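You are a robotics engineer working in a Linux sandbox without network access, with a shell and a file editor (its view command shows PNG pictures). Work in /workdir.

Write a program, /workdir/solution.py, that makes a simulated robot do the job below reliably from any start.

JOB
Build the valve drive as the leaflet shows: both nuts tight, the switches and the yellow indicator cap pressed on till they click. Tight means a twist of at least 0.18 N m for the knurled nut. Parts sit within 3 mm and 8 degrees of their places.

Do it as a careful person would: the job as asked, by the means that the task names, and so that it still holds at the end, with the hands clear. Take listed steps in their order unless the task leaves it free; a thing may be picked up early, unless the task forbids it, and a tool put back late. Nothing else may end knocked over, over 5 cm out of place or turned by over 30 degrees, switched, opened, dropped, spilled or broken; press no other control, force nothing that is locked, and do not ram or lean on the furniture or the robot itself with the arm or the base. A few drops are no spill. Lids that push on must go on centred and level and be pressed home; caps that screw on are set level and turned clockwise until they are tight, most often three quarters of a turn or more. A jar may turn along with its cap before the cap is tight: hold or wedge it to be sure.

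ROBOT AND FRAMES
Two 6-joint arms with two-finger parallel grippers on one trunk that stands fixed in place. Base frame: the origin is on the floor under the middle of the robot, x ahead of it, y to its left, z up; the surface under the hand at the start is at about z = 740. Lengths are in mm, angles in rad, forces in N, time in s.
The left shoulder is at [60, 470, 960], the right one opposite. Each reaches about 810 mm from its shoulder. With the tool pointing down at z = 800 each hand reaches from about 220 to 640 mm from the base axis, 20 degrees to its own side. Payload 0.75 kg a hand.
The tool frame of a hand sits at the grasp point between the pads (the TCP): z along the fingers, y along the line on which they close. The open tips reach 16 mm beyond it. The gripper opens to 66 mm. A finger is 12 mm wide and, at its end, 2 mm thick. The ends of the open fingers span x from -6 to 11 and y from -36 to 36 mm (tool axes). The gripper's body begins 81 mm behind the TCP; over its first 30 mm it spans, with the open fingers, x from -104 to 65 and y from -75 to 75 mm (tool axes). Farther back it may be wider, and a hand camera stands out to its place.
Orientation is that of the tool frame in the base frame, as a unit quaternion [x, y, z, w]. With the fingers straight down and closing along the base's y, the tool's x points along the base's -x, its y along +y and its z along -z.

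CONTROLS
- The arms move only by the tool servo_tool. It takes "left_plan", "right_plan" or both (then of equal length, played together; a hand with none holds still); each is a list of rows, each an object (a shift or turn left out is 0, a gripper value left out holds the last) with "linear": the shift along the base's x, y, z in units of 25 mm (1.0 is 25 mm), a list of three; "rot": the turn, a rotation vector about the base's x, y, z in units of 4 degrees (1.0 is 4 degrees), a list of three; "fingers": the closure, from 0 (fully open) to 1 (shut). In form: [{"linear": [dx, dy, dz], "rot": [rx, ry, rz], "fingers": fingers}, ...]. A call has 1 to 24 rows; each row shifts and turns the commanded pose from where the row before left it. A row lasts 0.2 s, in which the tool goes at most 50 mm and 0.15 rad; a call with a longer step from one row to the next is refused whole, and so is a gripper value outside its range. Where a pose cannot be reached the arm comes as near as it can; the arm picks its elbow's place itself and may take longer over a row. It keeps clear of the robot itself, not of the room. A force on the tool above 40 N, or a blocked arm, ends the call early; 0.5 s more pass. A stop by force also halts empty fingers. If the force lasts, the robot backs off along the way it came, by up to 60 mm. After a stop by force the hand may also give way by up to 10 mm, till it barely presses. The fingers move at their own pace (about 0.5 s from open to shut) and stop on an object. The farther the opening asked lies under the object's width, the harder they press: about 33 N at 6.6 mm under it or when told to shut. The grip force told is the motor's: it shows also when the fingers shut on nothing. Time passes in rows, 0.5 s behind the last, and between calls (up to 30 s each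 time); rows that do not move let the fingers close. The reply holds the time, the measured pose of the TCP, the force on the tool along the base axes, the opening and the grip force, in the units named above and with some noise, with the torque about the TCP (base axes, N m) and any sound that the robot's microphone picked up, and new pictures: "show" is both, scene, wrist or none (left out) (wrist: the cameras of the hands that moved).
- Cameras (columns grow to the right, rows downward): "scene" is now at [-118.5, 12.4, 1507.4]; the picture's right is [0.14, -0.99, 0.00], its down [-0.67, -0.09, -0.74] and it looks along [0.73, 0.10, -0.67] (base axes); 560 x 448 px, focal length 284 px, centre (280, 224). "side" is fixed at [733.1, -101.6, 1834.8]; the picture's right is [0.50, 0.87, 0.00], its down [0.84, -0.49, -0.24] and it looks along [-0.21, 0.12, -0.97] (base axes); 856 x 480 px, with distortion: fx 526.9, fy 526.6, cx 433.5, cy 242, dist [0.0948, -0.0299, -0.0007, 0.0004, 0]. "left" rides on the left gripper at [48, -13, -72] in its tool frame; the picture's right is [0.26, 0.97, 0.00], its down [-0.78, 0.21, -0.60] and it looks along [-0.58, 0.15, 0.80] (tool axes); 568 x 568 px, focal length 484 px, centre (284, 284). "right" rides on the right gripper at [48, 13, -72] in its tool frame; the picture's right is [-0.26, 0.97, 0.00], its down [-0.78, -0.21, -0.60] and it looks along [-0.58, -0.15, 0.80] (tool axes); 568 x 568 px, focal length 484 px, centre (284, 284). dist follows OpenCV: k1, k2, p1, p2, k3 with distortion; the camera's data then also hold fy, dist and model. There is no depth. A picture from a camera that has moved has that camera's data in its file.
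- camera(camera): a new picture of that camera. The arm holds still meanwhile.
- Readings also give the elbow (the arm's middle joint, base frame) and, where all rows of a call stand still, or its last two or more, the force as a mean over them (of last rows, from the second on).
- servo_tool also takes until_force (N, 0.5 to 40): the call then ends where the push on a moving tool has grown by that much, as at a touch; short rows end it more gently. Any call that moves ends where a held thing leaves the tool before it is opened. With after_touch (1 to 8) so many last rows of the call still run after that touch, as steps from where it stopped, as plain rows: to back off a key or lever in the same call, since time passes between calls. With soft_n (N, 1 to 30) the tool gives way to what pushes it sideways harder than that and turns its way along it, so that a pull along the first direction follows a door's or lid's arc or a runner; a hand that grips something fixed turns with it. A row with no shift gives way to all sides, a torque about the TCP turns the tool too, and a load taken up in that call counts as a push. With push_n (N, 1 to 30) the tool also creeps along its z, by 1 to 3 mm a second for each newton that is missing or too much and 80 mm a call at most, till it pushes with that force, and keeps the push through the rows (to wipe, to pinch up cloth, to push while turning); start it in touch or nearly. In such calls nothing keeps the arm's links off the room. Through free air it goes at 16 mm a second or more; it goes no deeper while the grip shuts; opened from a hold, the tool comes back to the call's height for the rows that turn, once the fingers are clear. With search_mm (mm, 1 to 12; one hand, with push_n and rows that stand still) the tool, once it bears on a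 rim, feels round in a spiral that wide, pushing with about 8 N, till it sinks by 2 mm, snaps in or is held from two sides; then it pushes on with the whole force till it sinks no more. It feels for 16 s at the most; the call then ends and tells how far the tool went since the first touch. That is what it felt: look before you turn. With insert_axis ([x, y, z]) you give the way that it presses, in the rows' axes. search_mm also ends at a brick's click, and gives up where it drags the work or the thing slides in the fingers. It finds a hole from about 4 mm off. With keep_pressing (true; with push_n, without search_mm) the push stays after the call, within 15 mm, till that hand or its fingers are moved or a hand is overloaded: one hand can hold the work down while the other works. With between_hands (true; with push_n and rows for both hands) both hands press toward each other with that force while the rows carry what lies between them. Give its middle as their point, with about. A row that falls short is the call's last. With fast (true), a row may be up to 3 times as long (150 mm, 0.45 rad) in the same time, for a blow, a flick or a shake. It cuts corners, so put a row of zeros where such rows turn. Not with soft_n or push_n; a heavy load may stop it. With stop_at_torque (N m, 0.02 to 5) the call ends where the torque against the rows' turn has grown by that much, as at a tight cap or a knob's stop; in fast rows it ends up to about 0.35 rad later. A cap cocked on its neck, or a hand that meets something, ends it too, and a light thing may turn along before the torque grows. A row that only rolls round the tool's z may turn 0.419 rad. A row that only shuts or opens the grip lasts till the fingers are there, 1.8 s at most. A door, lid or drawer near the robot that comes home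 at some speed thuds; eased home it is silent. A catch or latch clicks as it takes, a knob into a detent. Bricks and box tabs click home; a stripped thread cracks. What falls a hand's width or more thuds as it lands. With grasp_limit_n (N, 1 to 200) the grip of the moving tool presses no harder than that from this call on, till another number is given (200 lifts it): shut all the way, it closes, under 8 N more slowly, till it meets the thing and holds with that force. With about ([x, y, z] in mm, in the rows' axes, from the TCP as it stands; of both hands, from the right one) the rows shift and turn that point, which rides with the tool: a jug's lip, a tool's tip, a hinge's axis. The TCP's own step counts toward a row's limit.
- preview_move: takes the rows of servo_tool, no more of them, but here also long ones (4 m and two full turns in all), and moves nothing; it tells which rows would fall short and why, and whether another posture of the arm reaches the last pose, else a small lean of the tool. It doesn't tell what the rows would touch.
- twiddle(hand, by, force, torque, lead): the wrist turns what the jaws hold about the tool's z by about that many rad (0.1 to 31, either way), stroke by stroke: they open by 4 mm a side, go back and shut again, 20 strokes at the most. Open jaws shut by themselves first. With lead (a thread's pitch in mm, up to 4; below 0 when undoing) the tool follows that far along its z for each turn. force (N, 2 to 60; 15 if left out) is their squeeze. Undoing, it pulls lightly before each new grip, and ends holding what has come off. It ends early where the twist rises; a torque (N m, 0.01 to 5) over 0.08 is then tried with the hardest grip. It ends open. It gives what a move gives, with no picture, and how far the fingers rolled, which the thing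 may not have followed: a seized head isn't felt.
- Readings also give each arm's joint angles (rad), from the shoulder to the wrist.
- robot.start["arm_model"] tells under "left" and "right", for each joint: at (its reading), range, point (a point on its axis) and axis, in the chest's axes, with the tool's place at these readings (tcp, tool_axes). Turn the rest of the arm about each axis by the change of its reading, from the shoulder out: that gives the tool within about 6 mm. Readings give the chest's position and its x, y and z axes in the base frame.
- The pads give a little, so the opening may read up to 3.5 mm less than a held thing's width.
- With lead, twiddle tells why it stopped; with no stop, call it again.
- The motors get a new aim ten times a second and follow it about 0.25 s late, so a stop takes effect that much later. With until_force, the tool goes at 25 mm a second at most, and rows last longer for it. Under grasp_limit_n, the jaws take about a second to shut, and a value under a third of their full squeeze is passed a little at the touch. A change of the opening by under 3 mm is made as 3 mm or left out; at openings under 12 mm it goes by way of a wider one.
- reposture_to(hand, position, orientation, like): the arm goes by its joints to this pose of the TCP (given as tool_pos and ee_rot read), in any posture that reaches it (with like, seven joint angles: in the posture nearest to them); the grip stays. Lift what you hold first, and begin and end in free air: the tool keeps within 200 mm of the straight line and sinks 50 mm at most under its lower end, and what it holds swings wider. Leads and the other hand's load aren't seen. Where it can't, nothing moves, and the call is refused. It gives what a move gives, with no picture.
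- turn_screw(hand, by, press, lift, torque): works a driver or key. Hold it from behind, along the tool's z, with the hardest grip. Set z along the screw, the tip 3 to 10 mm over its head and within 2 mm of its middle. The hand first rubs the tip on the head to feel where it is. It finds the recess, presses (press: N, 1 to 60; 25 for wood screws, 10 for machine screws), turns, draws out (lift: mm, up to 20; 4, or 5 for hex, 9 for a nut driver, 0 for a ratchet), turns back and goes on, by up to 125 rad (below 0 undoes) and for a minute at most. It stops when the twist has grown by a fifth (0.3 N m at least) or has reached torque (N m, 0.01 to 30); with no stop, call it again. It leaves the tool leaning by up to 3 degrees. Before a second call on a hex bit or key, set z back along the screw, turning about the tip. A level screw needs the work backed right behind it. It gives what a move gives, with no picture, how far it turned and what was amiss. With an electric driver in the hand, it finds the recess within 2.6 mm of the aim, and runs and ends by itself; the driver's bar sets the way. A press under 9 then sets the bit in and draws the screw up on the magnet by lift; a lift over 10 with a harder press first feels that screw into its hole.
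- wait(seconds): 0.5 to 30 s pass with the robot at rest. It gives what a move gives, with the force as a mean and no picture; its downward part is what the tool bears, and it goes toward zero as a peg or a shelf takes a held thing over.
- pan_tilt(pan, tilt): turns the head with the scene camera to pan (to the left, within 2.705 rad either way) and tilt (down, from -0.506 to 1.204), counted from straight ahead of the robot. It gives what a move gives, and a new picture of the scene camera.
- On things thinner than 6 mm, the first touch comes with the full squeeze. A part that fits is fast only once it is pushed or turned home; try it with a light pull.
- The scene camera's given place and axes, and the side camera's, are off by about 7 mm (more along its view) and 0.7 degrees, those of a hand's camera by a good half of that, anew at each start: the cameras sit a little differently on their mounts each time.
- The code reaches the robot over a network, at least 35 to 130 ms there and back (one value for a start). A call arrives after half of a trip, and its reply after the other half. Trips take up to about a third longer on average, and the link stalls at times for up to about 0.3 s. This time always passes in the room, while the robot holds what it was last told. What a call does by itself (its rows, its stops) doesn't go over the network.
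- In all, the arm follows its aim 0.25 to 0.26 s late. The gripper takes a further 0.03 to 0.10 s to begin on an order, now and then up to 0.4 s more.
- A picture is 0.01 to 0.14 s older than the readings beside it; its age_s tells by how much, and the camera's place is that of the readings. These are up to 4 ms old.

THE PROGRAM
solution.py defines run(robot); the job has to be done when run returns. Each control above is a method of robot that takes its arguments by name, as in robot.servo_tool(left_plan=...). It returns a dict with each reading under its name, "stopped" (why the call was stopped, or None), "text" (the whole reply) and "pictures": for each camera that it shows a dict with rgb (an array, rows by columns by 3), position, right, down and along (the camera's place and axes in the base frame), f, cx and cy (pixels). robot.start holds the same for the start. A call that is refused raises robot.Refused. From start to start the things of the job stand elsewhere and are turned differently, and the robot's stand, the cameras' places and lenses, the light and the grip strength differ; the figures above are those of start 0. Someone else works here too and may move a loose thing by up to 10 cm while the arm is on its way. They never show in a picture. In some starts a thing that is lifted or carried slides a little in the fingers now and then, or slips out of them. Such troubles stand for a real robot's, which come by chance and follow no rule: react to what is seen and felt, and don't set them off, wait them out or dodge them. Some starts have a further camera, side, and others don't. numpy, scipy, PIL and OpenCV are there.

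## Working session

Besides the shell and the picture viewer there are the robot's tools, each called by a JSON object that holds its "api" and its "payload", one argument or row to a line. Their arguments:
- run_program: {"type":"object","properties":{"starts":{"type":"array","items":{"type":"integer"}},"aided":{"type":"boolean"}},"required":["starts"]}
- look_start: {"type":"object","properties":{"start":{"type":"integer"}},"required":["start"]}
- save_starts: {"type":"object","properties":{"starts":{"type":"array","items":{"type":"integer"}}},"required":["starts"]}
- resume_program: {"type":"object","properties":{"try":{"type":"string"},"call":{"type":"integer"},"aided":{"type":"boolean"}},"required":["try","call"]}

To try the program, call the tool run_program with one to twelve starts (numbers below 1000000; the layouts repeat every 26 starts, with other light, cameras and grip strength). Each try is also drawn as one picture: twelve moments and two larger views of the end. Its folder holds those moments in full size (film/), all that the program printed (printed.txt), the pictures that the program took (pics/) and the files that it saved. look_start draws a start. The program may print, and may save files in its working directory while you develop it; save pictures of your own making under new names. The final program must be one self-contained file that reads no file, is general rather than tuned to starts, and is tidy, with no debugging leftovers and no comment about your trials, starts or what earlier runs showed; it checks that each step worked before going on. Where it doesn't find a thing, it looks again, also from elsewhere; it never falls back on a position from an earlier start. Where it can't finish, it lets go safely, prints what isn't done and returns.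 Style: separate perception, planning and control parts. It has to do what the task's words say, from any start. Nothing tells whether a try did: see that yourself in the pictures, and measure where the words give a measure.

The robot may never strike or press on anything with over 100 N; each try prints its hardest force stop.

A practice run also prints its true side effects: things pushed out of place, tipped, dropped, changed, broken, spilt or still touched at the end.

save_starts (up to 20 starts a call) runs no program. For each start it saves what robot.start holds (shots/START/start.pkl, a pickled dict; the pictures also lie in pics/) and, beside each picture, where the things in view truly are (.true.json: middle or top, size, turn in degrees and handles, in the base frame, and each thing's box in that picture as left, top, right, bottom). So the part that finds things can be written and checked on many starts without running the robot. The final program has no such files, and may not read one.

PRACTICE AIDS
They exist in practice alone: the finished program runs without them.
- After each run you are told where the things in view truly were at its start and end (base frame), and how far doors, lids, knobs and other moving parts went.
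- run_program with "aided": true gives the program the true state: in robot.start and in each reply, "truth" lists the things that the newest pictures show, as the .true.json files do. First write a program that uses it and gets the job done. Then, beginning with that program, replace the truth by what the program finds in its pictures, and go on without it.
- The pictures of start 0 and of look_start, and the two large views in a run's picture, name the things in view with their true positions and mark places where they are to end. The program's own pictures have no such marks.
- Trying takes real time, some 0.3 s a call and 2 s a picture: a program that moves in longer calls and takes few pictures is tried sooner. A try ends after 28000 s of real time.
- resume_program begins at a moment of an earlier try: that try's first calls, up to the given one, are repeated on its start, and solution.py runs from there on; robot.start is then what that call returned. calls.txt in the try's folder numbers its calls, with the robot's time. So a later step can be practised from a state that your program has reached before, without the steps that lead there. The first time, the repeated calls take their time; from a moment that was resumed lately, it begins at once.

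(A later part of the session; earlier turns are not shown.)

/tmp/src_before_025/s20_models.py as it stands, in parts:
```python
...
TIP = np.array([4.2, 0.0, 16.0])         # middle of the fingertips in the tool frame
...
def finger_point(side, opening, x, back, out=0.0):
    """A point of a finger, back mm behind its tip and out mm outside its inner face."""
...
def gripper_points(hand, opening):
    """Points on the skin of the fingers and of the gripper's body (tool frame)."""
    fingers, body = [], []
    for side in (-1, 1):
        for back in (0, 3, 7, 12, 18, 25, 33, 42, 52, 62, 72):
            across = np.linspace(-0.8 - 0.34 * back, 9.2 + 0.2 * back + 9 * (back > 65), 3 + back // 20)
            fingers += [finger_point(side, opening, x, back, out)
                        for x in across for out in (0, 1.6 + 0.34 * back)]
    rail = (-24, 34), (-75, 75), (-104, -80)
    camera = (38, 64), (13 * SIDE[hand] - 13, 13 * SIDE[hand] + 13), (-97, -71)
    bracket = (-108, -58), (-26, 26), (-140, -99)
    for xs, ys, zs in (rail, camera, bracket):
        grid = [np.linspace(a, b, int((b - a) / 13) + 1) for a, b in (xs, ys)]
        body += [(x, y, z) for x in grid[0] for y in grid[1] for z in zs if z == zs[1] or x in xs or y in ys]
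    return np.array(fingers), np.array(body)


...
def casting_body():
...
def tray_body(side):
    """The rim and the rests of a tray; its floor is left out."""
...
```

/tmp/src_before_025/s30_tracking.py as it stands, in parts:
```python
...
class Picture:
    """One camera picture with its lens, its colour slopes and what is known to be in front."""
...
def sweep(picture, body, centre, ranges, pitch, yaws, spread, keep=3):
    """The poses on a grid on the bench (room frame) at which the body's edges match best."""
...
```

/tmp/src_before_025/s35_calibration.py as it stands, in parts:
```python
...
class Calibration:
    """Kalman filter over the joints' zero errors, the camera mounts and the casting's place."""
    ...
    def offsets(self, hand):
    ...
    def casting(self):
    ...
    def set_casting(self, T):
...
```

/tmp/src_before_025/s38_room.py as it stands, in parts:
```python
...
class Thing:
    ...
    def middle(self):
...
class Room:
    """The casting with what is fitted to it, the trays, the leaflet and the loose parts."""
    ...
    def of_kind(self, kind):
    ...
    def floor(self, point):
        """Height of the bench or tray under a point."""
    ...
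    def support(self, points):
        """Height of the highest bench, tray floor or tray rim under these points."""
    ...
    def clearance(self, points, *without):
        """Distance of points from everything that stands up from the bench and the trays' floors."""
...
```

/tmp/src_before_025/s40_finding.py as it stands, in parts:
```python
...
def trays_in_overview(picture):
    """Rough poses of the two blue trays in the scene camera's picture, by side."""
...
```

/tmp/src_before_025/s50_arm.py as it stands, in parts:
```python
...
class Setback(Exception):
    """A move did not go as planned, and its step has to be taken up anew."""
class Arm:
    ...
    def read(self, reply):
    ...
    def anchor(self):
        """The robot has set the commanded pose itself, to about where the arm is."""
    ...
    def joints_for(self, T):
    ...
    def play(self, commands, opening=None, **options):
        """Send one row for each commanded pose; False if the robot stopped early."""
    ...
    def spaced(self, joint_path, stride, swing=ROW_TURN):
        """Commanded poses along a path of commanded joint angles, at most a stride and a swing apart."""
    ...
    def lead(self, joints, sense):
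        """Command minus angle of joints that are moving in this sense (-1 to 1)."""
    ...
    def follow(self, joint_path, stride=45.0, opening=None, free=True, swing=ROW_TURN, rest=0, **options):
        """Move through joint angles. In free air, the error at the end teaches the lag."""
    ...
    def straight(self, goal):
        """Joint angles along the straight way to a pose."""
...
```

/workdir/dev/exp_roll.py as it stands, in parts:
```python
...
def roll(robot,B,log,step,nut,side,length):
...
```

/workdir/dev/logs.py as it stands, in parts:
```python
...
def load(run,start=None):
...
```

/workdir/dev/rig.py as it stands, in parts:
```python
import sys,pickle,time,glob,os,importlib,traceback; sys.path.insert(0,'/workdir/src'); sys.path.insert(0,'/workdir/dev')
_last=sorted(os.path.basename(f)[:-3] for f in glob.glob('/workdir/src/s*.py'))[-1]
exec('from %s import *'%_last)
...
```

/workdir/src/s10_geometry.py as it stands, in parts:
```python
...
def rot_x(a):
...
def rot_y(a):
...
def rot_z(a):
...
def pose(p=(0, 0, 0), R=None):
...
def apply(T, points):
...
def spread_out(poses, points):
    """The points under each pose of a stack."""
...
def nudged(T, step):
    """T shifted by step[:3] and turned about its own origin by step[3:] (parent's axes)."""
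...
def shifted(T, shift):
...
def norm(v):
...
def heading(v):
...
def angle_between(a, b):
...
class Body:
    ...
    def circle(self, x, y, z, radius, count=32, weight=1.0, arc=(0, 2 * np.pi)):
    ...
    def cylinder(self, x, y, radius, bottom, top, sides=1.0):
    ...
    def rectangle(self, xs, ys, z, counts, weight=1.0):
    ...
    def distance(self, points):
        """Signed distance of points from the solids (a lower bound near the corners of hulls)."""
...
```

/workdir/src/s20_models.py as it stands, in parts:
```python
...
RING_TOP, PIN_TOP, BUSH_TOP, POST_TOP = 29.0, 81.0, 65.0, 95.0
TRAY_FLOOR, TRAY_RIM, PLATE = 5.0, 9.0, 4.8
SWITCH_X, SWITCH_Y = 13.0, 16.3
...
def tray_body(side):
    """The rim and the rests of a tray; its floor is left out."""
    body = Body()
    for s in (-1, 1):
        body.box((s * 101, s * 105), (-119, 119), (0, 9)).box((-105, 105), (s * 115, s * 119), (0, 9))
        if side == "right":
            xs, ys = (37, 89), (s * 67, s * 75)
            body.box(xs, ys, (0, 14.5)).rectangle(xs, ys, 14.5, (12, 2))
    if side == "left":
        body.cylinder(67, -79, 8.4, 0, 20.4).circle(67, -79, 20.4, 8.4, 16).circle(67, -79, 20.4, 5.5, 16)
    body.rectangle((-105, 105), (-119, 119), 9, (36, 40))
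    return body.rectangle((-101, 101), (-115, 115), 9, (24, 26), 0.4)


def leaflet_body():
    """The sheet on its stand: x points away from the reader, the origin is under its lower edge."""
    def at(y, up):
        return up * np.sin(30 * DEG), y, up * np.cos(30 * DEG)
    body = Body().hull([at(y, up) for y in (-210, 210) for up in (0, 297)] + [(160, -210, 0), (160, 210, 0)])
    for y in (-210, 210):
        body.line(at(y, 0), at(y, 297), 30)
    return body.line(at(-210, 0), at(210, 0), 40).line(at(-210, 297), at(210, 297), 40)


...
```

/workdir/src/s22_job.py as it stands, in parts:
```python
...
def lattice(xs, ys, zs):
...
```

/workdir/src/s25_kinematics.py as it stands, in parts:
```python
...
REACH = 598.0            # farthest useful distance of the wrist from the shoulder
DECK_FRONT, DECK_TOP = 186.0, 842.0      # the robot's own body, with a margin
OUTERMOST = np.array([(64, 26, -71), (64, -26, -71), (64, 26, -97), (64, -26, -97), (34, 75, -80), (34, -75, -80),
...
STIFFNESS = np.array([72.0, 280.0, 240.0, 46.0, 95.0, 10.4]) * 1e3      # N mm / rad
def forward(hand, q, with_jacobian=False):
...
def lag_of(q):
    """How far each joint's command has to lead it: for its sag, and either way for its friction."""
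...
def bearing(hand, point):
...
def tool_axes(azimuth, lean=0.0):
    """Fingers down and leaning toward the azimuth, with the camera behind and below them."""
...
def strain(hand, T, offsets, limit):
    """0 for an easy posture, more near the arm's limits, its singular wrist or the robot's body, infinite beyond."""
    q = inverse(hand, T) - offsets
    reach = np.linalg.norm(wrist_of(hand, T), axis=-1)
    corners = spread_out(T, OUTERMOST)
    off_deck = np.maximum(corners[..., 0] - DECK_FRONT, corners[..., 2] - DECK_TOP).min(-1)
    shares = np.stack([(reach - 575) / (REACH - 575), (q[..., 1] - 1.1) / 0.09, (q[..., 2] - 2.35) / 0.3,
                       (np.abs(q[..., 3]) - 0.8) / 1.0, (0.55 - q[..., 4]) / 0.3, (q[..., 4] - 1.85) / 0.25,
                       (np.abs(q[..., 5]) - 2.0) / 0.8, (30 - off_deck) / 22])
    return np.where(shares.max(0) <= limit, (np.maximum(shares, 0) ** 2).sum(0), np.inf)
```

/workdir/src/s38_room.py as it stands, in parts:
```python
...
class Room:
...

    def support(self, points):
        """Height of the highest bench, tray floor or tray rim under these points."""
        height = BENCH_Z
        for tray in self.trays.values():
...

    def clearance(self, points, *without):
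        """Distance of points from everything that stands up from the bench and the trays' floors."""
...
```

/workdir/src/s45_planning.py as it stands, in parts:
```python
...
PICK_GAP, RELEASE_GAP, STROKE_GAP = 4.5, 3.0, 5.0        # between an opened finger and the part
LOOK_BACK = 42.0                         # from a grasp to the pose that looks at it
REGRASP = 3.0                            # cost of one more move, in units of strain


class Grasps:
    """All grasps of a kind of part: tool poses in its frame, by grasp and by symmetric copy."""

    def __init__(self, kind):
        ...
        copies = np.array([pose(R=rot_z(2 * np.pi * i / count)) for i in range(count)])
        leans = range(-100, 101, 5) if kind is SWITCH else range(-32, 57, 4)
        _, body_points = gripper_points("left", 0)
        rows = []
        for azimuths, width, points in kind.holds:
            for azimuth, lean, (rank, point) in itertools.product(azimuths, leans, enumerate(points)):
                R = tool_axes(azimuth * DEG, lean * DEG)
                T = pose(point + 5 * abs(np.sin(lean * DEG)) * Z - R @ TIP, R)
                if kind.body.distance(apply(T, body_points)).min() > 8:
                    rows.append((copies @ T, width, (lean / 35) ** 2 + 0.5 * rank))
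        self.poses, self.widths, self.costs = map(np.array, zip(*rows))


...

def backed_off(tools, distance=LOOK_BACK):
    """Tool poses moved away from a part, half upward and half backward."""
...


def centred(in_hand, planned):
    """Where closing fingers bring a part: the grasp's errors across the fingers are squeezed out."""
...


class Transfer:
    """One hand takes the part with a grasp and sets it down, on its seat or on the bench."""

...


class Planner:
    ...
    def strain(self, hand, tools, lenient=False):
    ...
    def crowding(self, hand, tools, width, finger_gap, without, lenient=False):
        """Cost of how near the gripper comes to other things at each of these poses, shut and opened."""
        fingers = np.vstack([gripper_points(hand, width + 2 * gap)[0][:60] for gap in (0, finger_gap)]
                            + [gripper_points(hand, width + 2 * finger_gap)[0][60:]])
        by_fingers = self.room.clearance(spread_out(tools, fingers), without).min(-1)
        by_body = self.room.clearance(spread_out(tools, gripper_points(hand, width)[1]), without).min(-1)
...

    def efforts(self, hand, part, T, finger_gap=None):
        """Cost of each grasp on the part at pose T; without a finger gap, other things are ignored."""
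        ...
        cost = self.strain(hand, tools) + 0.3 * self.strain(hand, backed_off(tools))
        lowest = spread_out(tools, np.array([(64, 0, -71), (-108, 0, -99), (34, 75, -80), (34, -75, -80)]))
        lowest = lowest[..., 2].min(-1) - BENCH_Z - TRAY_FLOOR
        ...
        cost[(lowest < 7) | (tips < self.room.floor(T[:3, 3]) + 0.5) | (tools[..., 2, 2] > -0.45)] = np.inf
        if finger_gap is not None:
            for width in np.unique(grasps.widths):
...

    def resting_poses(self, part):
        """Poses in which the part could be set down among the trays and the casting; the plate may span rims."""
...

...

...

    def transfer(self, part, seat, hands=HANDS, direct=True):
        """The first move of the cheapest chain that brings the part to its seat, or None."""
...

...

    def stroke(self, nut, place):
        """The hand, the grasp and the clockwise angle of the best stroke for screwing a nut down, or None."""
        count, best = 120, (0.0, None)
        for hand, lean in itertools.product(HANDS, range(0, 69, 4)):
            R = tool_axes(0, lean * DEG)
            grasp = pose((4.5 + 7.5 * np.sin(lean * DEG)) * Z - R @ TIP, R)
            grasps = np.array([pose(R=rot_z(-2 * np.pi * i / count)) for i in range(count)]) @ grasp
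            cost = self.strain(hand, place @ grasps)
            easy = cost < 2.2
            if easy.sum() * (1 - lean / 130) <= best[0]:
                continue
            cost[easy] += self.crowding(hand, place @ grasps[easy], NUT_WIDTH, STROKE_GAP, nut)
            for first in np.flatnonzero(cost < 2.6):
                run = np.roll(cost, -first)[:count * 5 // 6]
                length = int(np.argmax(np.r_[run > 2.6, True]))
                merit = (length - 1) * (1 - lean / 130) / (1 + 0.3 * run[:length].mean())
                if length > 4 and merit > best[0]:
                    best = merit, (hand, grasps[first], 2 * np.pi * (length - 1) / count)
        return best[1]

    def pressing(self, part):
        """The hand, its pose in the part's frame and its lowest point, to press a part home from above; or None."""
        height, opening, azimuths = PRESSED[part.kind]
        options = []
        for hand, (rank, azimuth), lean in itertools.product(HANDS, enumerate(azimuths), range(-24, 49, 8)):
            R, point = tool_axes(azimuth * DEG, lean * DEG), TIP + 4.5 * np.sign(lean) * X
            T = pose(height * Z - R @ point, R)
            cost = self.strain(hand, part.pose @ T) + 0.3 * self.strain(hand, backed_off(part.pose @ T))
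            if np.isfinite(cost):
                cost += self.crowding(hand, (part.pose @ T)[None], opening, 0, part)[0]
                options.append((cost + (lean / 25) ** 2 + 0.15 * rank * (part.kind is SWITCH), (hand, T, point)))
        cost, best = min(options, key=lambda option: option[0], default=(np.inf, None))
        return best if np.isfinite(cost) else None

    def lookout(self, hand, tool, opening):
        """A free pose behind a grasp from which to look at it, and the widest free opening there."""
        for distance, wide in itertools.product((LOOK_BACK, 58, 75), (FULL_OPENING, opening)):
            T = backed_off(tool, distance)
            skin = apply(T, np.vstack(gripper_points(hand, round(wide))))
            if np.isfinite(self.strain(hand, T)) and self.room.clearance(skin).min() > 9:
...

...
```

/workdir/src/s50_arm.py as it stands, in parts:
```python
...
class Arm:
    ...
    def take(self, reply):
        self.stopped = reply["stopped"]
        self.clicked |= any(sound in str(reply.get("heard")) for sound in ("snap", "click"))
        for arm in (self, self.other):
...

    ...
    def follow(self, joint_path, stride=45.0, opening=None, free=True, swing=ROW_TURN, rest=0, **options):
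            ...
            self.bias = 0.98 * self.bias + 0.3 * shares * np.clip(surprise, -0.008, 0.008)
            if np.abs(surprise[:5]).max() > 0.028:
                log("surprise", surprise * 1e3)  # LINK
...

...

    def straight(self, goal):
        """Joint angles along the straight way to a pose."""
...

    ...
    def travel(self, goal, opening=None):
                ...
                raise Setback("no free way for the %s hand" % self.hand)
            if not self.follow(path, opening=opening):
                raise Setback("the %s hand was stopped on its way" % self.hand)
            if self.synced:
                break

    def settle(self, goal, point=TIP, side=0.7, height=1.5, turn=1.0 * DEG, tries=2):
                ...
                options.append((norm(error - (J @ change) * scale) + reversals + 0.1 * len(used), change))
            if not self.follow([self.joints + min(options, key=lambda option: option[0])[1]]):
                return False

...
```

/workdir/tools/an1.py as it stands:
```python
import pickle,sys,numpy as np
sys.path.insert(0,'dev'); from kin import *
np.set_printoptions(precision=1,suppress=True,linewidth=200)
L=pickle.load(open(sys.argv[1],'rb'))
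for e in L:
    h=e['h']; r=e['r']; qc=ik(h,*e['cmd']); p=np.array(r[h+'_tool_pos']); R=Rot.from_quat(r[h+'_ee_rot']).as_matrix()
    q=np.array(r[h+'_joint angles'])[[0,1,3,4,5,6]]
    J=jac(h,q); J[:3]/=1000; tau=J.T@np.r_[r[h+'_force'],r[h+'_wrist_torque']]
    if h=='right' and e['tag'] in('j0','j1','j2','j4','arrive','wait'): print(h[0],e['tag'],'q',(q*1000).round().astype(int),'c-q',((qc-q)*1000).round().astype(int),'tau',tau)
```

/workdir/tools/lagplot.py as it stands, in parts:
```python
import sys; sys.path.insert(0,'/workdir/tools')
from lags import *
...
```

```bash
cd /workdir; cat > tools/sub.py <<'E'
def sub(f,a,b,n=1):
    f='/workdir/src/'+f if '/' not in f else f
    import glob; f=glob.glob(f+'*')[0] if not f.endswith('.py') else f
    s=open(f).read(); assert s.count(a)>=1,(f,a); assert n!=1 or s.count(a)==1,(f,a,s.count(a)); open(f,'w').write(s.replace(a,b))
def between(f,a,b,new):
    "replace from the start of a up to (not including) b"
    import glob; f=glob.glob('/workdir/src/'+f+'*')[0]; s=open(f).read(); i=s.index(a); j=s.index(b,i) if b else len(s); assert s.count(a)==1,(a,s.count(a)); open(f,'w').write(s[:i]+new+s[j:])
E
sed -i 's/DECK_FRONT/BODY_FRONT/g; s/DECK_TOP/BODY_TOP/g; s/off_deck/off_body/g' src/s25_kinematics.py
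python3 - <<'E'
import sys; sys.path.insert(0,'/workdir/tools')
from sub import *
# ---------------- arm
sub('s50','''        self.stopped = reply["stopped"]
''','''        self.stopped = reply["stopped"] or ("out of reach" if "out of reach" in reply["text"] else None)
''')
between('s50','''            if np.abs(surprise[:5]).max() > 0.028:''','''    def straight(''','''            stray = forward(self.hand, self.joints, True)[1][:, :5] @ surprise[:5]
            if norm(stray[:3]) > 11 or norm(stray[3:]) > 0.04:
                log("surprise", surprise * 1e3, stray[:3])  # LINK
                self.synced = False
            if norm(stray[:3]) > 45 or norm(stray[3:]) > 0.25:
                self.anchor()
                return False
        return True

    def give(self, joints, force, point):
        """How far the soft joints yield when a point of the tool exerts a force (room's axes)."""
        T, J = forward(self.hand, joints + self.calibration.offsets(self.hand), True)
        return J.T @ np.r_[force, np.cross(T[:3, :3] @ point, force)] / STIFFNESS

    def push(self, force, point, at=None, stride=8.0):
        """Press a point of the tool against what it touches, at this tool pose."""
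        joints = self.joints if at is None else self.joints_for(at)
        give = self.give(joints, force, point)
        goal = joints + give + self.lead(joints, np.clip(give / lag_of(joints)[1] * 3, -1, 1))
        commands = self.spaced([goal], stride)
        return self.play(commands + commands[-1:])

    def rub(self, tools, forces):
        """Go through tool poses, about one a row, while the fingertips press with these forces."""
        path = [self.joints_for(T) for T in tools]
        commands = [self.command]
        for joints, led, force in zip(path, self.led(path)[0], forces):
            start = commands[-1]
            step = gap(forward(self.hand, led + self.give(joints, force, TIP)), start)
            count = int(max(norm(step[:3]) / 45, norm(step[3:]) / ROW_TURN)) + 1
            commands += [nudged(start, step * (i + 1) / count) for i in range(count)]
        return self.play(commands[1:])

''')
sub('s50','''            if not self.follow(path, opening=opening):
                raise Setback("the %s hand was stopped on its way" % self.hand)''','''            if not self.follow(path, opening=opening):
                self.planner.shunned.append((self.hand, goal))
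                raise Setback("the %s hand was stopped on its way" % self.hand)''')
# ---------------- gripper skin
sub('s20','''            across = np.linspace(-0.8 - 0.34 * back, 9.2 + 0.2 * back + 9 * (back > 65), 3 + back // 20)
            fingers += [finger_point(side, opening, x, back, out)
                        for x in across for out in (0, 1.6 + 0.34 * back)]''','''            across = np.linspace(-0.8 - 0.34 * back, 9.2 + 0.2 * back + 9 * (back > 65), 3 + back // 20)
            fingers += [finger_point(side, opening, x, back, out)
                        for x in across for out in (0, 1.6 + 0.34 * back)]''')
E
python3 - <<'E'
import sys; sys.path.insert(0,'/workdir/src')
from s45_planning import *
f,b=gripper_points('left',30); print(len(f),len(b)); print(f[:62:6])
E
```

```text
180 141
[[ -0.8        -15.          16.        ]
 [ -1.82       -15.264       13.        ]
 [ -3.18       -15.616        9.        ]
 [ -4.88       -16.056        4.        ]
 [ -6.92       -16.584       -2.        ]
 [ -9.3        -17.2         -9.        ]
 [ 14.2        -17.2         -9.        ]
 [  6.52666667 -17.904      -17.        ]
 [ -6.91       -18.696      -26.        ]
 [ 17.6        -18.696      -26.        ]
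 [  0.56       -19.576      -36.        ]]
```

```bash
cd /workdir; python3 - <<'E'
import sys; sys.path.insert(0,'/workdir/tools')
from sub import *
sub('s45','''        fingers = np.vstack([gripper_points(hand, width + 2 * gap)[0][:60] for gap in (0, finger_gap)]
                            + [gripper_points(hand, width + 2 * finger_gap)[0][60:]])
''','''        closing = np.vstack([gripper_points(hand, width + share * finger_gap)[0] for share in (0, 1)])
        fingers = np.vstack([gripper_points(hand, width + 2 * finger_gap)[0], closing[closing[:, 2] > 5]])
''')
between('s45','''        leans = range(-100''','''        self.poses, self.widths''','''        leans = range(-100, 101, 5) if kind is SWITCH else range(-32, 57, 4)
        _, body_points = gripper_points("left", 0)
        rows = []
        for azimuths, width, points in kind.holds:
            for azimuth, lean, (rank, point) in itertools.product(azimuths, leans, enumerate(points)):
                T = grasp_at(point, azimuth * DEG, lean * DEG)
                if kind.body.distance(apply(T, body_points)).min() > 8:
                    rows.append((copies @ T, width, (lean / 35) ** 2 + 0.5 * rank))
''')
sub('s45','''class Grasps:''','''def grasp_at(point, azimuth, lean):
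    """The leaning tool pose whose fingertips reach down to a point."""
    R = tool_axes(azimuth, lean)
    ahead = 4.3 * np.clip(lean / (45 * DEG), -1, 1) * rot_z(azimuth) @ X
    return pose(point + ahead + 5 * abs(np.sin(lean)) * Z - R @ TIP, R)


class Grasps:''')
between('s45','''def backed_off(''','''def centred(''','''def backed_off(tools, distance=LOOK_BACK, upward=1.0):
    """Tool poses moved away from a part: backward, and by this much of that upward."""
    way = upward * Z - tools[..., :3, 2]
    tools = tools.copy()
    tools[..., :3, 3] += distance * way / np.maximum(np.linalg.norm(way, axis=-1, keepdims=True), 1e-6)
    return tools


''')
sub('s45','''        for distance, wide in itertools.product((LOOK_BACK, 58, 75), (FULL_OPENING, opening)):
            T = backed_off(tool, distance)
''','''        for distance, upward, wide in itertools.product((LOOK_BACK, 58, 75), (0.35, 1.0), (FULL_OPENING, opening)):
            T = backed_off(tool, distance, upward)
''')
between('s45','''        lowest = spread_out(tools, np.array([(64''','''        if finger_gap is not None:''','''        lowest = spread_out(tools, OUTERMOST)[..., 2].min(-1) - BENCH_Z - TRAY_FLOOR
        tips = (spread_out(tools, TIP + np.array([-5 * X, 5 * X]))[..., 2].min(-1)
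                - np.abs(tools[..., 2, 1]) * (grasps.widths[:, None] / 2 + PICK_GAP))
        cost += (np.maximum(20 - lowest, 0) / 8) ** 2
        cost[(lowest < 7) | (tips < self.room.floor(T[:3, 3]) + 0.3) | (tools[..., 2, 2] > -0.45)] = np.inf
''')
between('s45','''    def resting_poses(''','''    def transfer(''','''    def free_spots(self, part, margin):
        """Points of the bench among the trays and the casting, how much room each has, and that area's sides."""
        room = self.room
        known = [*room.trays.values(), Thing(room.assembly, room.calibration.casting())]
        outline = ConvexHull(np.vstack([apply(thing.pose, thing.corners)[:, :2] for thing in known]))
        grid = lattice(*(np.arange(a, b, 14) for a, b in zip(outline.min_bound, outline.max_bound)), [BENCH_Z])
        grid = grid[(grid[:, :2] @ outline.equations[:, :2].T + outline.equations[:, 2]).max(-1) < -6]
        room_left = room.clearance(np.stack([grid + z * Z for z in (7, 20, 35)]), part).min(0)
        return grid[room_left > margin], room_left[room_left > margin], outline.equations

    def resting_poses(self, part):
        """Poses in which the part could be set down, within reach of either hand or both."""
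        kind = part.kind
        if kind is TOP_PLATE:
            return self.plate_rests(part)
        grid, room_left, _ = self.free_spots(part, min(kind.radius + 7, FAR - 1))
        reach = np.array([np.linalg.norm(grid[:, :2] - SHOULDER[hand][:2], axis=1) for hand in HANDS])
        merits = room_left - np.maximum(reach.min(0) - 480, 0) / 10 - np.maximum(330 - grid[:, 0], 0) / 10
        merits = merits - np.maximum(np.vstack([reach.max(0) - 600, reach - 450]), 0) / 10
        poses = []
        for which in (0, 1, 2, 0, 0, 1, 2, 0, 0, 0, 0, 0, 0, 0):
            if np.isfinite(merits).any():
                spot = grid[np.argmax(merits[which])]
                merits[:, np.linalg.norm(grid - spot, axis=1) < 50] = -np.inf
                poses += [pose(spot + (self.room.floor(spot) - BENCH_Z) * Z, rot_z(yaw)) @ lie
                          for yaw in (np.arange(12) * np.pi / 6 if kind.copies else [0.0])
                          for lie in (SWITCH_LIES[:2] if kind is SWITCH else [pose()])]
        return poses

    def plate_rests(self, plate):
        """Poses in which both long edges of the plate lie firmly on the bench, a tray or its rims."""
        room = self.room
        grid, _, sides = self.free_spots(plate, -FAR)
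        poses = np.array([pose(spot, rot_z(yaw)) for spot in grid for yaw in np.arange(12) * np.pi / 12])
        ends = spread_out(poses, lattice((-110, 110), (-26, 26), [0]))[..., :2]
        poses = poses[(ends @ sides[:, :2].T + sides[:, 2]).max((1, 2)) < 70]
        for footprint, least in ((lattice(range(-100, 101, 50), [0], [12]), 27),
                                 (lattice(range(-110, 111, 11), range(-26, 27, 13), [12]), 8),
                                 (lattice((-6, 6), (-36, 36), [12]), 8)):
            poses = poses[room.clearance(spread_out(poses, footprint), plate, *room.trays.values()).min(-1) > least]
        xs, slopes, rests = np.arange(-114, 115, 2.0), np.arange(-6, 7) * 0.5 * DEG, []
        for T in poses[np.random.default_rng(0).permutation(len(poses))]:
            ground = room.ground(apply(T, lattice(xs, (-20, 20, -30, -10, 0, 10, 30), [0]))).reshape(len(xs), -1)
            lifts = ground - slopes[:, None, None] * xs[:, None]
            lift, best = lifts.max((1, 2)), np.argmin(lifts.max((1, 2)))
            touching = lifts[best, :, :2] > lift[best] - 0.7
            firm = touching[(xs < -15) & (xs > -107)].any(0) & touching[(xs > 15) & (xs < 107)].any(0)
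            if firm.all() and len(rests) < 160:
                T = pose([*T[:2, 3], lift[best]], T[:3, :3] @ rot_y(-slopes[best]))
                rests += [T, T @ pose(R=rot_z(np.pi))][:1 + (len(rests) < 0)]
        return rests

''')
between('s38','''    def support(self''','''    def clearance(''','''    def ground(self, points):
        """Heights of the bench, or of a tray's floor, rim or rests, under these points."""
        heights = np.full(len(points), BENCH_Z)
        for tray in self.trays.values():
            local = apply(inv(tray.pose), points)[:, :2]
            heights[(np.abs(local) < [105, 119]).all(1)] = BENCH_Z + TRAY_FLOOR
            for corners in tray.outlines:
                inside = ((local >= corners.min(0)[:2]) & (local <= corners.max(0)[:2])).all(1)
                heights[inside] = BENCH_Z + corners[:, 2].max()
        return heights

''')
E
grep -n "support(" src/*.py
```

```text
(no output)
```

```bash
cd /workdir; python3 - <<'E'
import sys; sys.path.insert(0,'/workdir/tools')
from sub import *
between('s38','''    def ground(self''','''    def clearance(''','''    def ground(self, points):
        """Heights of the bench, or of a tray's floor, rim or rests, under these points."""
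        heights = np.zeros(points.shape[:-1])
        for side, tray in self.trays.items():
            cells = np.clip(np.round(apply(inv(tray.pose), points)[..., :2]).astype(int) + 125, 0, 250)
            heights = np.maximum(heights, tray_relief(side)[cells[..., 0], cells[..., 1]])
        return BENCH_Z + heights

''')
sub('s20','''def leaflet_body():''','''@functools.lru_cache(None)
def tray_relief(side):
    """The tray's heights on a millimetre grid that reaches 125 mm from its middle."""
    cells = np.stack(np.meshgrid(np.arange(-125, 126), np.arange(-125, 126), [0], indexing="ij"), -1)[:, :, 0]
    relief = TRAY_FLOOR * (np.abs(cells[..., :2]) <= [105, 119]).all(-1)
    for top in (TRAY_RIM, RIB_TOP, TUBE_TOP):
        relief[tray_body(side).distance(cells + (top - 1) * Z) <= 0] = top
    return relief


def leaflet_body():''')
sub('s20','TRAY_FLOOR, TRAY_RIM, PLATE = 5.0, 9.0, 4.8','TRAY_FLOOR, TRAY_RIM, RIB_TOP, TUBE_TOP, PLATE = 5.0, 9.0, 14.5, 20.4, 4.8')
between('s20','''    for s in (-1, 1):
        body.box((s * 101''','''@functools.lru_cache(None)
def tray_relief''','''    for s in (-1, 1):
        body.box((s * 101, s * 105), (-119, 119), (0, TRAY_RIM)).box((-105, 105), (s * 115, s * 119), (0, TRAY_RIM))
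        if side == "right":
            xs, ys = (37, 89), (s * 67, s * 75)
            body.box(xs, ys, (0, RIB_TOP)).rectangle(xs, ys, RIB_TOP, (12, 2))
    if side == "left":
        body.cylinder(67, -79, 8.4, 0, TUBE_TOP).circle(67, -79, TUBE_TOP, 8.4, 16).circle(67, -79, TUBE_TOP, 5.5, 16)
    body.rectangle((-105, 105), (-119, 119), TRAY_RIM, (36, 40))
    return body.rectangle((-101, 101), (-115, 115), TRAY_RIM, (24, 26), 0.4)


''')
between('s45','''    def plate_rests(''','''    def transfer(''','''    def plate_rests(self, plate):
        """Poses in which both long edges of the plate lie firmly on the bench, a tray or its rims."""
        room = self.room
        grid, _, sides = self.free_spots(plate, -FAR)
        poses = np.array([pose(spot, rot_z(yaw)) for spot in grid for yaw in np.arange(12) * np.pi / 12])
        ends = spread_out(poses, lattice((-110, 110), (-26, 26), [0]))[..., :2]
        poses = poses[(ends @ sides[:, :2].T + sides[:, 2]).max((1, 2)) < 70]
        for xs, ys, least in ((range(-100, 101, 50), [0], 27), (range(-110, 111, 11), range(-26, 27, 13), 7)):
            footprints = spread_out(poses, lattice(xs, ys, [TRAY_RIM]))
            poses = poses[room.clearance(footprints, plate, *room.trays.values()).min(-1) > least]
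        xs, slopes, rests = np.arange(-114, 115, 2.0), np.arange(-6, 7) * 0.5 * DEG, []
        underside = lattice(xs, (-20, 20, -30, -10, 0, 10, 30), [0]).reshape(len(xs), -1, 3)
        for T in np.random.default_rng(0).permutation(poses):
            lifts = room.ground(apply(T, underside)) - slopes[:, None, None] * xs[:, None]
            best = np.argmin(lifts.max((1, 2)))
            touching = lifts[best, :, :2] > lifts[best].max() - 0.7
            if all(touching[np.abs(xs - middle) < 46].any(0).all() for middle in (-61, 61)):
                T = pose([*T[:2, 3], lifts[best].max()], T[:3, :3] @ rot_y(-slopes[best]))
                rests += [T, T @ pose(R=rot_z(np.pi))]
            if len(rests) >= 400:
                break
        return rests

''')
E
cat > tools/plan_test.py <<'E'
import sys,time; sys.path.insert(0,'/workdir/src'); sys.path.insert(0,'/workdir/tools')
from s45_planning import *
import json,glob
def things(s):
    th={}
    for f in glob.glob(f'/workdir/shots/{s}/pics/*.true.json'):
        for t in json.load(open(f))['things']: th[(t['name'],tuple(t['centre']))]=t
    return list(th.values())
NAMES={'drive motor':MOTOR,'small gear':GEARS[0],'medium gear':GEARS[1],'large gear':GEARS[2],'output wheel':WHEEL,'top plate':TOP_PLATE,'spacer sleeve':SLEEVE,'knurled nut':NUT,'limit switch':SWITCH,'indicator cap':CAP}
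def room_of(s):
    cal=Calibration(); room=Room(cal); cams=list(CAMS); rng=np.random.default_rng(s)
    for t in things(s):
        if 'casting' in t['name']: cal.set_casting(pose(t['centre'],rot_z(t['yaw']*DEG))); room.casting_found=True; continue
        k=NAMES.get(t['name']) or cams.pop(); R=rot_z(t['yaw']*DEG)
        if k is SWITCH and t['tilt']>45: R=R@rot_x(np.pi/2)
        room.parts.append(Thing(k.body,pose(np.array(t['centre'])-R[:,2]*t['size'][2]/2,R),k))
    c=cal.casting()[:3,3]
    for side in HANDS: room.trays[side]=Thing(tray_body(side),pose([c[0],c[1]-SIDE[side]*280,740]))
    for p in room.of_kind(TOP_PLATE): room.trays['right'].pose=pose([*(p.pose[:2,3]-[63,0]),740])
    for p in room.of_kind(WHEEL): room.trays['left'].pose=pose([*(p.pose[:2,3]-[67,-79]),740])
    room.leaflet=Thing(leaflet_body(),pose([max(c[0]+190,room.trays['right'].pose[0,3]+190),c[1]+30,740]))
    return room
if __name__=='__main__':
  for s in map(int,sys.argv[1:] or range(26)):
    room=room_of(s); P=Planner(room); out=[]; t0=time.time()
    for step in STEPS:
        L=room.of_kind(step.kind)
        if not L: out.append('?'); continue
        part=L[0]; seat=room.calibration.casting()@step.rest; o=''
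        for k in range(4):
            tr=P.transfer(part,seat)
            if tr is None: o+='X'; break
            T=tr.goal@tr.grasp; o+='%s%d'%(tr.hand[0].upper(),round(np.degrees(np.arcsin(np.clip(-T[2,0],-1,1))))); part.pose=tr.goal
            if tr.seated: break
        if step.kind is NUT:
            seat=room.calibration.casting()@step.seat; st=P.stroke(part,seat); o+='[%s]'%(st and round(st[2]/DEG))
            if (not st or st[2]<2.1) and hasattr(P,'rolling'):
                r=P.rolling(part,seat); o+='r%s'%(r and round(angle_between(r[1][:3,2],-Z)/DEG))
        if step.kind in PRESSED and not P.pressing(part): o+='!'
        out.append(o); room.fit(step,part)
    print(s,'%.0fs'%(time.time()-t0),' '.join(out),flush=True)
E
python3 - <<'E'
import sys; sys.path.insert(0,'/workdir/tools')
from sub import *
between('s45','''    def stroke(self''','''    def pressing(''','''    def stroke(self, nut, place):
        """The hand, the grasp and the clockwise angle of the best stroke for screwing a nut down, or None."""
        count, best = 120, (0.0, None)
        for hand, lean in itertools.product(HANDS, range(0, 69, 4)):
            grasp = grasp_at(4.0 * Z, 0, lean * DEG)
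            grasps = np.array([pose(R=rot_z(-2 * np.pi * i / count)) for i in range(count)]) @ grasp
            cost = self.strain(hand, place @ grasps)
            easy = cost < 2.4
            if easy.sum() * (1 - lean / 130) <= best[0]:
                continue
            cost[~easy] = np.inf
            cost[easy] += self.crowding(hand, place @ grasps[easy], NUT_WIDTH, STROKE_GAP, nut)
            for first in np.flatnonzero(cost < 3):
                run = np.roll(cost, -first)[:count * 5 // 6]
                length = int(np.argmax(np.r_[run > 3, True]))
                merit = (length - 1) * (1 - lean / 130) / (1 + 0.3 * run[:length].mean())
                if length > 4 and merit > best[0]:
                    best = merit, (hand, grasps[first], 2 * np.pi * (length - 1) / count)
        return best[1]

    def rolling(self, nut, place):
        """The hand, its first pose in the nut's frame and its way, to roll a nut between open pads; or None."""
        options = []
        for hand, lean, turn in itertools.product(HANDS, range(40, 65, 4), range(-40, 41, 8)):
            azimuth = bearing(hand, place[:3, 3]) + turn * DEG - heading(place[:3, 0])
            R, way = tool_axes(azimuth, lean * DEG), ROLL_STROKE * rot_z(azimuth) @ X
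            first = pose((3.5 + 5 * np.sin(lean * DEG)) * Z - R @ TIP, R)
            tools = place @ np.array([shifted(first, share * way) for share in (0, 0.5, 1)])
            cost = self.strain(hand, tools).max()
            if np.isfinite(cost):
                cost += self.crowding(hand, tools, ROLL_OPENING, 5, nut).max()
                options.append((cost + ((lean - 50) / 12) ** 2 + (turn / 30) ** 2, (hand, first, way)))
        return cheapest(options)

''')
sub('s45','''        cost, best = min(options, key=lambda option: option[0], default=(np.inf, None))
        return best if np.isfinite(cost) else None
''','''        return cheapest(options)
''')
sub('s45','''class Transfer:''','''def cheapest(options):
    """Of pairs (cost, choice), the choice of least finite cost, or None."""
    cost, choice = min(options, key=lambda option: option[0], default=(np.inf, None))
    return choice if np.isfinite(cost) else None


class Transfer:''')
sub('s45','''REGRASP = 3.0 ''','''ROLL_STROKE, ROLL_OPENING = 22.0, 29.0   # of the pads that roll a nut down
REGRASP = 3.0 ''')
sub('s50','''min(options, key=lambda option: option[0])[1]''','cheapest(options)')
E
(python3 tools/plan_test.py 0 1 2 3 4 5 6 7 8 9 10 11 12 > /tmp/a.txt 2>&1 & python3 tools/plan_test.py 13 14 15 16 17 18 19 20 21 22 23 24 25 > /tmp/b.txt 2>&1; wait); cat /tmp/a.txt /tmp/b.txt
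```

```text
0 4s L8 L12 L12 L16 L20 L0 L-32 R24 R0[297] R40[93]r48 X X R-32 R32 R-32
1 5s L16 L12 L8 L4 L0 L24 L0 R40 R44[111]r52 R12[297] X! X R-28 R20 R20
2 11s L0 L0 L0 L0 L-4 L0 L0 R40L0 R12[297] L28[297] R0L0 X R4L0 L32 R0L0
3 8s L-4 L0 L4 L-12 L20 L0 L28 R12L8 R8L0[297] R28[102]r44 X X! R0L20 R32 R32
4 5s L-28 L32 L28 L32 L36 L16 L48 R-10R28 R8[297] R52[24]r60 X! X R44 R44 R40
5 6s L0 L8 L12 L16 L24 L0 L36 X R24[297] L44[72]r44 X! X! X R8L24 R44
6 8s L12R40 L44 L36 L28 L20 L0R32 L8 R0L36 R32[96]r48 R28[162] X X R28L28 R-32 R32
7 6s L0R24 L0R24 L8R20 L36 L32 L0R36 L24 R-30R-16 R36[75]r44 R0[297] X! X R8R12 R-12 R8
8 11s L12 L8 L-8 L0 L0 L24 L0 R28L20 L24[111]r48 R40[297] X X R-16L0 R12L0 R48
9 11s L0 L20 L0 L0 L0 L0 L8 R32L0 L20[297] R36[168] X! X L20 L0 R16L4
10 6s L-4 L8 L8 L12 L16 L0 L-28 R28 R8L0[297] R4[297] X! R25 R16 R16 R16
11 17s L0 L0 L0 L-16 L4 L0 L12 X R12[297] R0L-16[147] R-35 X R0L8 R44 R0L8
12 10s L0 L0 L0 L0 L4 L0 L16 X L16[297] R0L16[126] X X! R8L4 R16L4 R8L8
13 9s L20 L16 L12 L8 L0 L28 L0 R29L12 L32[93]r48 R4L8[297] X X R4L8 R28L4 R24L4
14 8s L4 L8 L16 L20 L28 L0 L40 R44L-32L20 R36[297] R-4L40[57]r44 X! X! R4L32 R0L28 R4L28
15 4s L0R36 L32 L32 L32 L32 L40 L28 R28 R48[75]r48 R0[297] X! X R12 R12 R12
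16 9s L16 L16 L-16 L0 L4 L28 L0 R-9L36 L44[93]r44 L20[297] X! X! L36 R-12L0 R8L0
17 11s L4 L12 L16 L20 L28 L0 L40 R0R40 R12[297] R36[66]r52 X! X R28 R-32 R8R28
18 9s L-32 L28 L32 L36 L40 L20 L52 R40 R16[138] R0L52[12]rNone X! X! R0L44 R0L44 R48
19 8s L20 L16 L16 L16 L16 L12 L20 R3R28 R4[297] R24L20[120]r48 X! X! R40 R40 R40
20 4s L28 L28 L20 L16 L8 L40 L0 R-16 R24[111]r48 R0[297] R15 X R-8 R28 R8
21 11s L0 L0 L0 L0 L0 L12 L0 R47L-24 L40[141] L40[297] X! R50L0 R8L0 R8L0 R8L0
22 5s L0R4 L28 L32 L36 L40 L24 L44 R16 R12[297] R40[51]r44 X! X R0R28 R28 R28
23 12s L0 L0 L0 L0 L0 L0 L12 R0L4 R28[297] L36[144] X X! R0L4 R-8L4 R8L4
24 7s L16R0 L0R0 R36 L0R0 R32 L0R12 L44 R0 R12[153] R-24[297] X! X! R-12 R0 R0
25 9s L0 L0 L0 L0 L0 L0 L0 X L36[297] R40[297] X X! R12L12 R28L12 R12L-12
```

```bash
cd /workdir; cat > /tmp/d.py <<'E'
import sys; sys.path.insert(0,'/workdir/tools')
from plan_test import *
np.set_printoptions(precision=1,suppress=True,linewidth=200)
room=room_of(0); P=Planner(room)
for step in STEPS[:10]: room.fit(step,room.of_kind(step.kind)[0])
step=STEPS[10]
for part in room.of_kind(SWITCH):
    print(part.pose[:3].round(2).tolist(), [t for t in things(0) if 'switch' in t['name'] and 'cam' not in t['name']][0])
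    for h in HANDS:
        print(h,np.isfinite(P.efforts(h,part,part.pose)).sum(),np.isfinite(P.efforts(h,part,part.pose,PICK_GAP)).sum(),np.isfinite(P.efforts(h,part,room.calibration.casting()@step.rest)).sum(),np.isfinite(P.efforts(h,part,room.calibration.casting()@step.rest,3)).sum())
for s in (5,11,12,25):
    room=room_of(s); P=Planner(room)
    for step in STEPS[:7]: room.fit(step,room.of_kind(step.kind)[0])
    part=room.of_kind(TOP_PLATE)[0]; seat=room.calibration.casting()@STEPS[7].rest; t0=time.time(); R=P.resting_poses(part)
    print(s,len(R),time.time()-t0,part.pose[:3,3],round(heading(part.pose[:3,0])/DEG),seat[:3,3],round(heading(seat[:3,0])/DEG))
    for h in HANDS:
        print(h,'start',np.isfinite(P.efforts(h,part,part.pose,PICK_GAP)).sum(),'seat',np.isfinite(P.efforts(h,part,seat,3)).sum(),'rests',sum(np.isfinite(P.efforts(h,part,T,PICK_GAP)).any() for T in R), 'free',sum(np.isfinite(P.efforts(h,part,T)).any() for T in R))
    print('both',sum(all(np.isfinite(P.efforts(h,part,T,PICK_GAP)).any() for h in HANDS) for T in R))
E
python3 /tmp/d.py
```

```text
[[0.03, 0.0, -1.0, 640.49], [-1.0, 0.0, -0.03, -136.67], [0.0, 1.0, 0.0, 746.0]] {'name': 'limit switch', 'centre': [631.0, -137.0, 746.0], 'size': [28.0, 12.0, 19.0], 'yaw': -88.0, 'tilt': 90, 'foot_top_z': [740.0, 752.0]}
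left 0 0 32 20
right 0 0 34 32
[[-1.0, -0.0, 0.09, 507.17], [0.09, -0.0, 1.0, -391.46], [0.0, 1.0, 0.0, 746.0]] {'name': 'limit switch', 'centre': [631.0, -137.0, 746.0], 'size': [28.0, 12.0, 19.0], 'yaw': -88.0, 'tilt': 90, 'foot_top_z': [740.0, 752.0]}
left 0 0 32 20
right 0 0 34 32
5 400 0.4426767826080322 [ 612.  -197.   752.5] 72 [519.  61. 816.] -7
left start 0 seat 167 rests 382 free 382
right start 173 seat 0 rests 16 free 18
both 0
11 400 0.37754297256469727 [ 600.  -209.   753.5] 113 [455.  82. 816.] 17
left start 0 seat 294 rests 258 free 268
right start 0 seat 53 rests 118 free 124
both 12
12 400 0.28768181800842285 [ 617.  -129.   751.5] 75 [485. 148. 816.] -36
left start 0 seat 119 rests 394 free 396
right start 87 seat 0 rests 2 free 4
both 0
25 400 0.2695450782775879 [ 634.  -169.   749.5] -59 [494. 187. 816.] -91
left start 0 seat 367 rests 308 free 314
right start 0 seat 0 rests 14 free 16
both 2
```

```bash
cd /workdir; python3 - <<'E'
import sys; sys.path.insert(0,'/workdir/tools')
from sub import *
s=open('tools/plan_test.py').read()
i=s.index("    for p in room.of_kind(TOP_PLATE)"); j=s.index("    room.leaflet=")
s=s[:i]+'''    import pickle
    st=pickle.load(open(f'/workdir/shots/{s}/start.pkl','rb')); pic=Picture(st['pictures']['scene']); tr=trays_in_overview(pic)
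    seen=sweep(pic,casting_body(),c,(54,54),3,[heading(cal.casting()[:3,0])],2,1); drift=c-seen[0][:3,3]
    for side,T in tr.items(): room.trays[side].pose=shifted(T,drift)
    if not tr: print('no trays')
    for side,tray in room.trays.items():   # nudge the trays so that they agree with the parts
        def bad(T):
            tray.pose=T; b=0
            for p in room.parts:
                pts=apply(p.pose,p.corners if p.kind is not TOP_PLATE else lattice(range(-110,111,4),(-26,0,26),[0])); 
                if p.kind is WHEEL: b+=.2*norm(apply(inv(T),p.middle)[:2]-[67,-79])*(side=='left'); continue
                b+=max((room.ground(pts)-pts[:,2]).max()-1.2,0)+max((pts[:,2]-room.ground(pts)).min()-1.5,0)
            return b
        T0=tray.pose; tray.pose=min((nudged(T0,np.r_[x,y,0,0,0,a*DEG]) for x in range(-12,13,4) for y in range(-12,13,4) for a in (-2,0,2)),key=lambda T:bad(T)+.02*norm(gap(T,T0)[:3]))
'''+s[j:]
s=s.replace("        if step.kind in PRESSED and not P.pressing(part)","        part.pose=seat\n        if step.kind in PRESSED and not P.pressing(part)")
s=s.replace("def room_of(s):","def room_of(s):\n    import pickle,os\n    f='/tmp/room%d.pkl'%s\n    if os.path.exists(f):\n        D=pickle.load(open(f,'rb')); room=Room(Calibration()); room.calibration.set_casting(D[0]); room.casting_found=True; by={k.name:k for k in KINDS}\n        room.trays={k:Thing(tray_body(k),T) for k,T in D[1].items()}; room.leaflet=Thing(leaflet_body(),D[2]); room.parts=[Thing(by[n].body,T,by[n]) for n,T in D[3]]; return room\n    room=room_of0(s); pickle.dump((room.calibration.casting(),{k:t.pose for k,t in room.trays.items()},room.leaflet.pose,[(p.kind.name,p.pose) for p in room.parts]),open(f,'wb')); return room\ndef room_of0(s):")
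open('tools/plan_test.py','w').write(s)
E
(python3 tools/plan_test.py 0 1 2 3 4 5 6 7 8 9 10 11 12 > /tmp/a.txt 2>&1 & python3 tools/plan_test.py 13 14 15 16 17 18 19 20 21 22 23 24 25 > /tmp/b.txt 2>&1; wait); cat /tmp/a.txt /tmp/b.txt
```

```text
0 4s L8 L12 L12 L16 L20 L0 L-32 R-24 R-8[297] R36[93]r48 X X R-32 R32 R32
1 6s L16 L12 L8 L4 L0 L24 L0 R40 R44[111]r52 R12[297] X X X R-28 R20
2 10s L0 L0 L0 L0 L-4 L0 L0 R10R-32 R12[297] L28[297] R-40 X L20 L32 R0L0
3 7s L0 L0 L4 L12 L20 L0 L28 R2L8 R8L0[297] R28[102]r44 X X R0L20 R32 R32
4 6s L-28 L32 L28 L32 L36 L16 L48 R4R-32 R-12[297] R48[24]r60 X X R44 R44 R40
5 6s L0 L8 L12 L16 L24 L0 L36 X R24[297] L40[72]r44 X X R0L28 R8L28 R44
6 8s L12R40 L44 L36 L28 L20 L0R32 L8 X R32[96]r48 R28[162] X X R28R-32 R-32 R32
7 7s L0R24 L-12R24 L8R20 L36 L32 L0R36 L24 R-30R-20 R36[75]r44 R0[297] X X R8R12 R-12 R8
8 12s L12 L8 L-12 L0 L0 L24 L0 R30L39L0 L28[111]r48 R40[297] X X R12L0 R12L0 R32L0
9 7s L0 L0 L0 L0 L0 L0 L8 R29L0 L32[297] R36[168] X X L16 L0 R-20L4
10 5s L-4 L8 L8 L12 L16 L0 L-28 R28 R36L0[297] R4[297] X R25 R16 R16 R16
11 16s L0 L0 L0 L0 L4 L0 L12 X R12[297] R0L12[147] R-35 X R0L8 R0L8 R0L8
12 11s L0 L0 L0 L0 L4 L0 L16 R-28L20 L16[297] R0L16[126] X X R0L8 R0L8 R0L8
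13 9s L20 L16 L12 L8 L0 L28 L0 R13L12 L32[93]r48 R8L0[297] X X R8L0 R32L4 R28L4
14 8s L4 L8 L16 L20 L28 L0 L40 R44L-25L20 R36[297] R8L40[57]r44 X X R12L32 R-16L28 R8L28
15 4s L0R36 L32 L32 L32 L32 L40 L28 R28 R48[75]r48 R0[297] X X R12 R16 R12
16 10s L20 L16 L8 L0 L4 L28 L0 R-10L32 R24L28[93]r44 L24[297] X X L36 R8L0 R8L0
17 10s L4 L12 L16 L20 L28 L0 L40 R2R36 R12[297] R36[66]r52 X X R28 R-16R28 R8L28
18 8s L-32 L28 L32 L36 L40 L20 L52 R40 R16[138] R0L48[12]rNone X X R0L44 R0L44 R48
19 22s L20 L16 L16 L16 L16 L12 L20 R6R28 R4[297] R-16L20[120]r48 X X R-24L16 R-16L20 R-20L20
20 4s L28 L28 L20 L16 L8 L40 L0 R-16 R24[111]r48 R0[297] R15 X R-8 R24 R-8
21 9s L0 L0 L0 L0 L0 L12 L0 R3L32 L40[141] L40[297] X X R8L0 R-16L0 R8L0
22 5s L0R12 L28 L32 L36 L40 L24 L44 R16 R-16[297] R36[51]r44 X X R0R28 R28 R28
23 8s L0 L0 L0 L0 L0 L0 L12 R0L0 R28[297] L36[144] X X R0L4 X R40
24 6s L20R0 L0R0 R36 L0R0 R32 L0R12 L44 R-4 R20[153] R0[297] X X R-4 R0 R0
25 9s L0 L0 L0 L0 L0 L0 L0 X L36[297] R40[297] X X R8L16 R32L16 R8L16
```

```bash
cd /workdir; cat > /tmp/d.py <<'E'
import sys; sys.path.insert(0,'/workdir/tools')
from plan_test import *
np.set_printoptions(precision=1,suppress=True,linewidth=200)
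room=room_of(0); P=Planner(room)
for step in STEPS[:10]: room.fit(step,room.of_kind(step.kind)[0])
step=STEPS[10]
for part in room.of_kind(SWITCH):
    print(part.pose[:3].round(2).tolist(),room.floor(part.middle),room.floor(part.pose[:3,3]))
    for h in HANDS:
        print(h,np.isfinite(P.efforts(h,part,part.pose)).sum(),np.isfinite(P.efforts(h,part,part.pose,PICK_GAP)).sum(),np.isfinite(P.efforts(h,part,room.calibration.casting()@step.rest)).sum(),np.isfinite(P.efforts(h,part,room.calibration.casting()@step.rest,3)).sum())
    R=P.resting_poses(part); print(len(R), [sum(np.isfinite(P.efforts(h,part,T)).any() for T in R) for h in HANDS])
for s in (5,6,11,25):
    room=room_of(s); P=Planner(room)
    for step in STEPS[:7]: room.fit(step,room.of_kind(step.kind)[0])
    part=room.of_kind(TOP_PLATE)[0]; seat=room.calibration.casting()@STEPS[7].rest; t0=time.time(); R=P.resting_poses(part)
    print(s,len(R),time.time()-t0,part.pose[:3,3],round(heading(part.pose[:3,0])/DEG),seat[:3,3],round(heading(seat[:3,0])/DEG),[t for t in things(s) if 'plate' in t['name']][0], room.trays['right'].pose[:2,3])
    for h in HANDS:
        print(h,'start',np.isfinite(P.efforts(h,part,part.pose)).sum(),np.isfinite(P.efforts(h,part,part.pose,PICK_GAP)).sum(),'seat',np.isfinite(P.efforts(h,part,seat,3)).sum(),'rests',sum(np.isfinite(P.efforts(h,part,T,PICK_GAP)).any() for T in R), 'free',sum(np.isfinite(P.efforts(h,part,T)).any() for T in R))
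    print('both',sum(all(np.isfinite(P.efforts(h,part,T,PICK_GAP)).any() for h in HANDS) for T in R))
E
python3 /tmp/d.py
```

```text
[[0.03, 0.0, -1.0, 640.49], [-1.0, 0.0, -0.03, -136.67], [0.0, 1.0, 0.0, 746.0]] 740.0 740.0
left 0 0 32 20
right 0 0 34 32
336 [np.int64(200), np.int64(212)]
[[-1.0, -0.0, 0.09, 507.17], [0.09, -0.0, 1.0, -391.46], [0.0, 1.0, 0.0, 746.0]] 740.0 740.0
left 0 0 32 20
right 12 12 34 32
336 [np.int64(200), np.int64(212)]
5 400 0.4283912181854248 [ 612.  -197.   752.5] 72 [519.  61. 816.] -7 {'name': 'top plate', 'centre': [612.0, -197.0, 759.0], 'size': [220.0, 52.0, 13.0], 'yaw': 72.0, 'tilt': 12, 'foot_top_z': [741.0, 778.0]} [ 516.1 -148.6]
left start 0 0 seat 167 rests 400 free 400
right start 174 143 seat 0 rests 0 free 0
both 0
6 400 0.33673787117004395 [ 614.  -422.   750.5] 89 [555. -15. 816.] 134 {'name': 'top plate', 'centre': [614.0, -422.0, 757.0], 'size': [220.0, 52.0, 13.0], 'yaw': 89.0, 'tilt': 6, 'foot_top_z': [740.0, 775.0]} [ 563.1 -299. ]
left start 0 0 seat 40 rests 396 free 400
right start 398 357 seat 0 rests 0 free 4
both 0
11 400 0.40665578842163086 [ 600.  -209.   753.5] 113 [455.  82. 816.] 17 {'name': 'top plate', 'centre': [600.0, -209.0, 760.0], 'size': [220.0, 52.0, 13.0], 'yaw': 113.0, 'tilt': 2, 'foot_top_z': [751.0, 770.0]} [ 507.8 -237.1]
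left start 0 0 seat 294 rests 270 free 272
right start 0 0 seat 53 rests 156 free 158
both 30
25 400 0.3173961639404297 [ 634.  -169.   749.5] -59 [494. 187. 816.] -91 {'name': 'top plate', 'centre': [634.0, -169.0, 756.0], 'size': [220.0, 52.0, 13.0], 'yaw': -59.0, 'tilt': 7, 'foot_top_z': [740.0, 772.0]} [513.2 -95.9]
left start 0 0 seat 367 rests 366 free 368
right start 0 0 seat 0 rests 24 free 24
both 2
```

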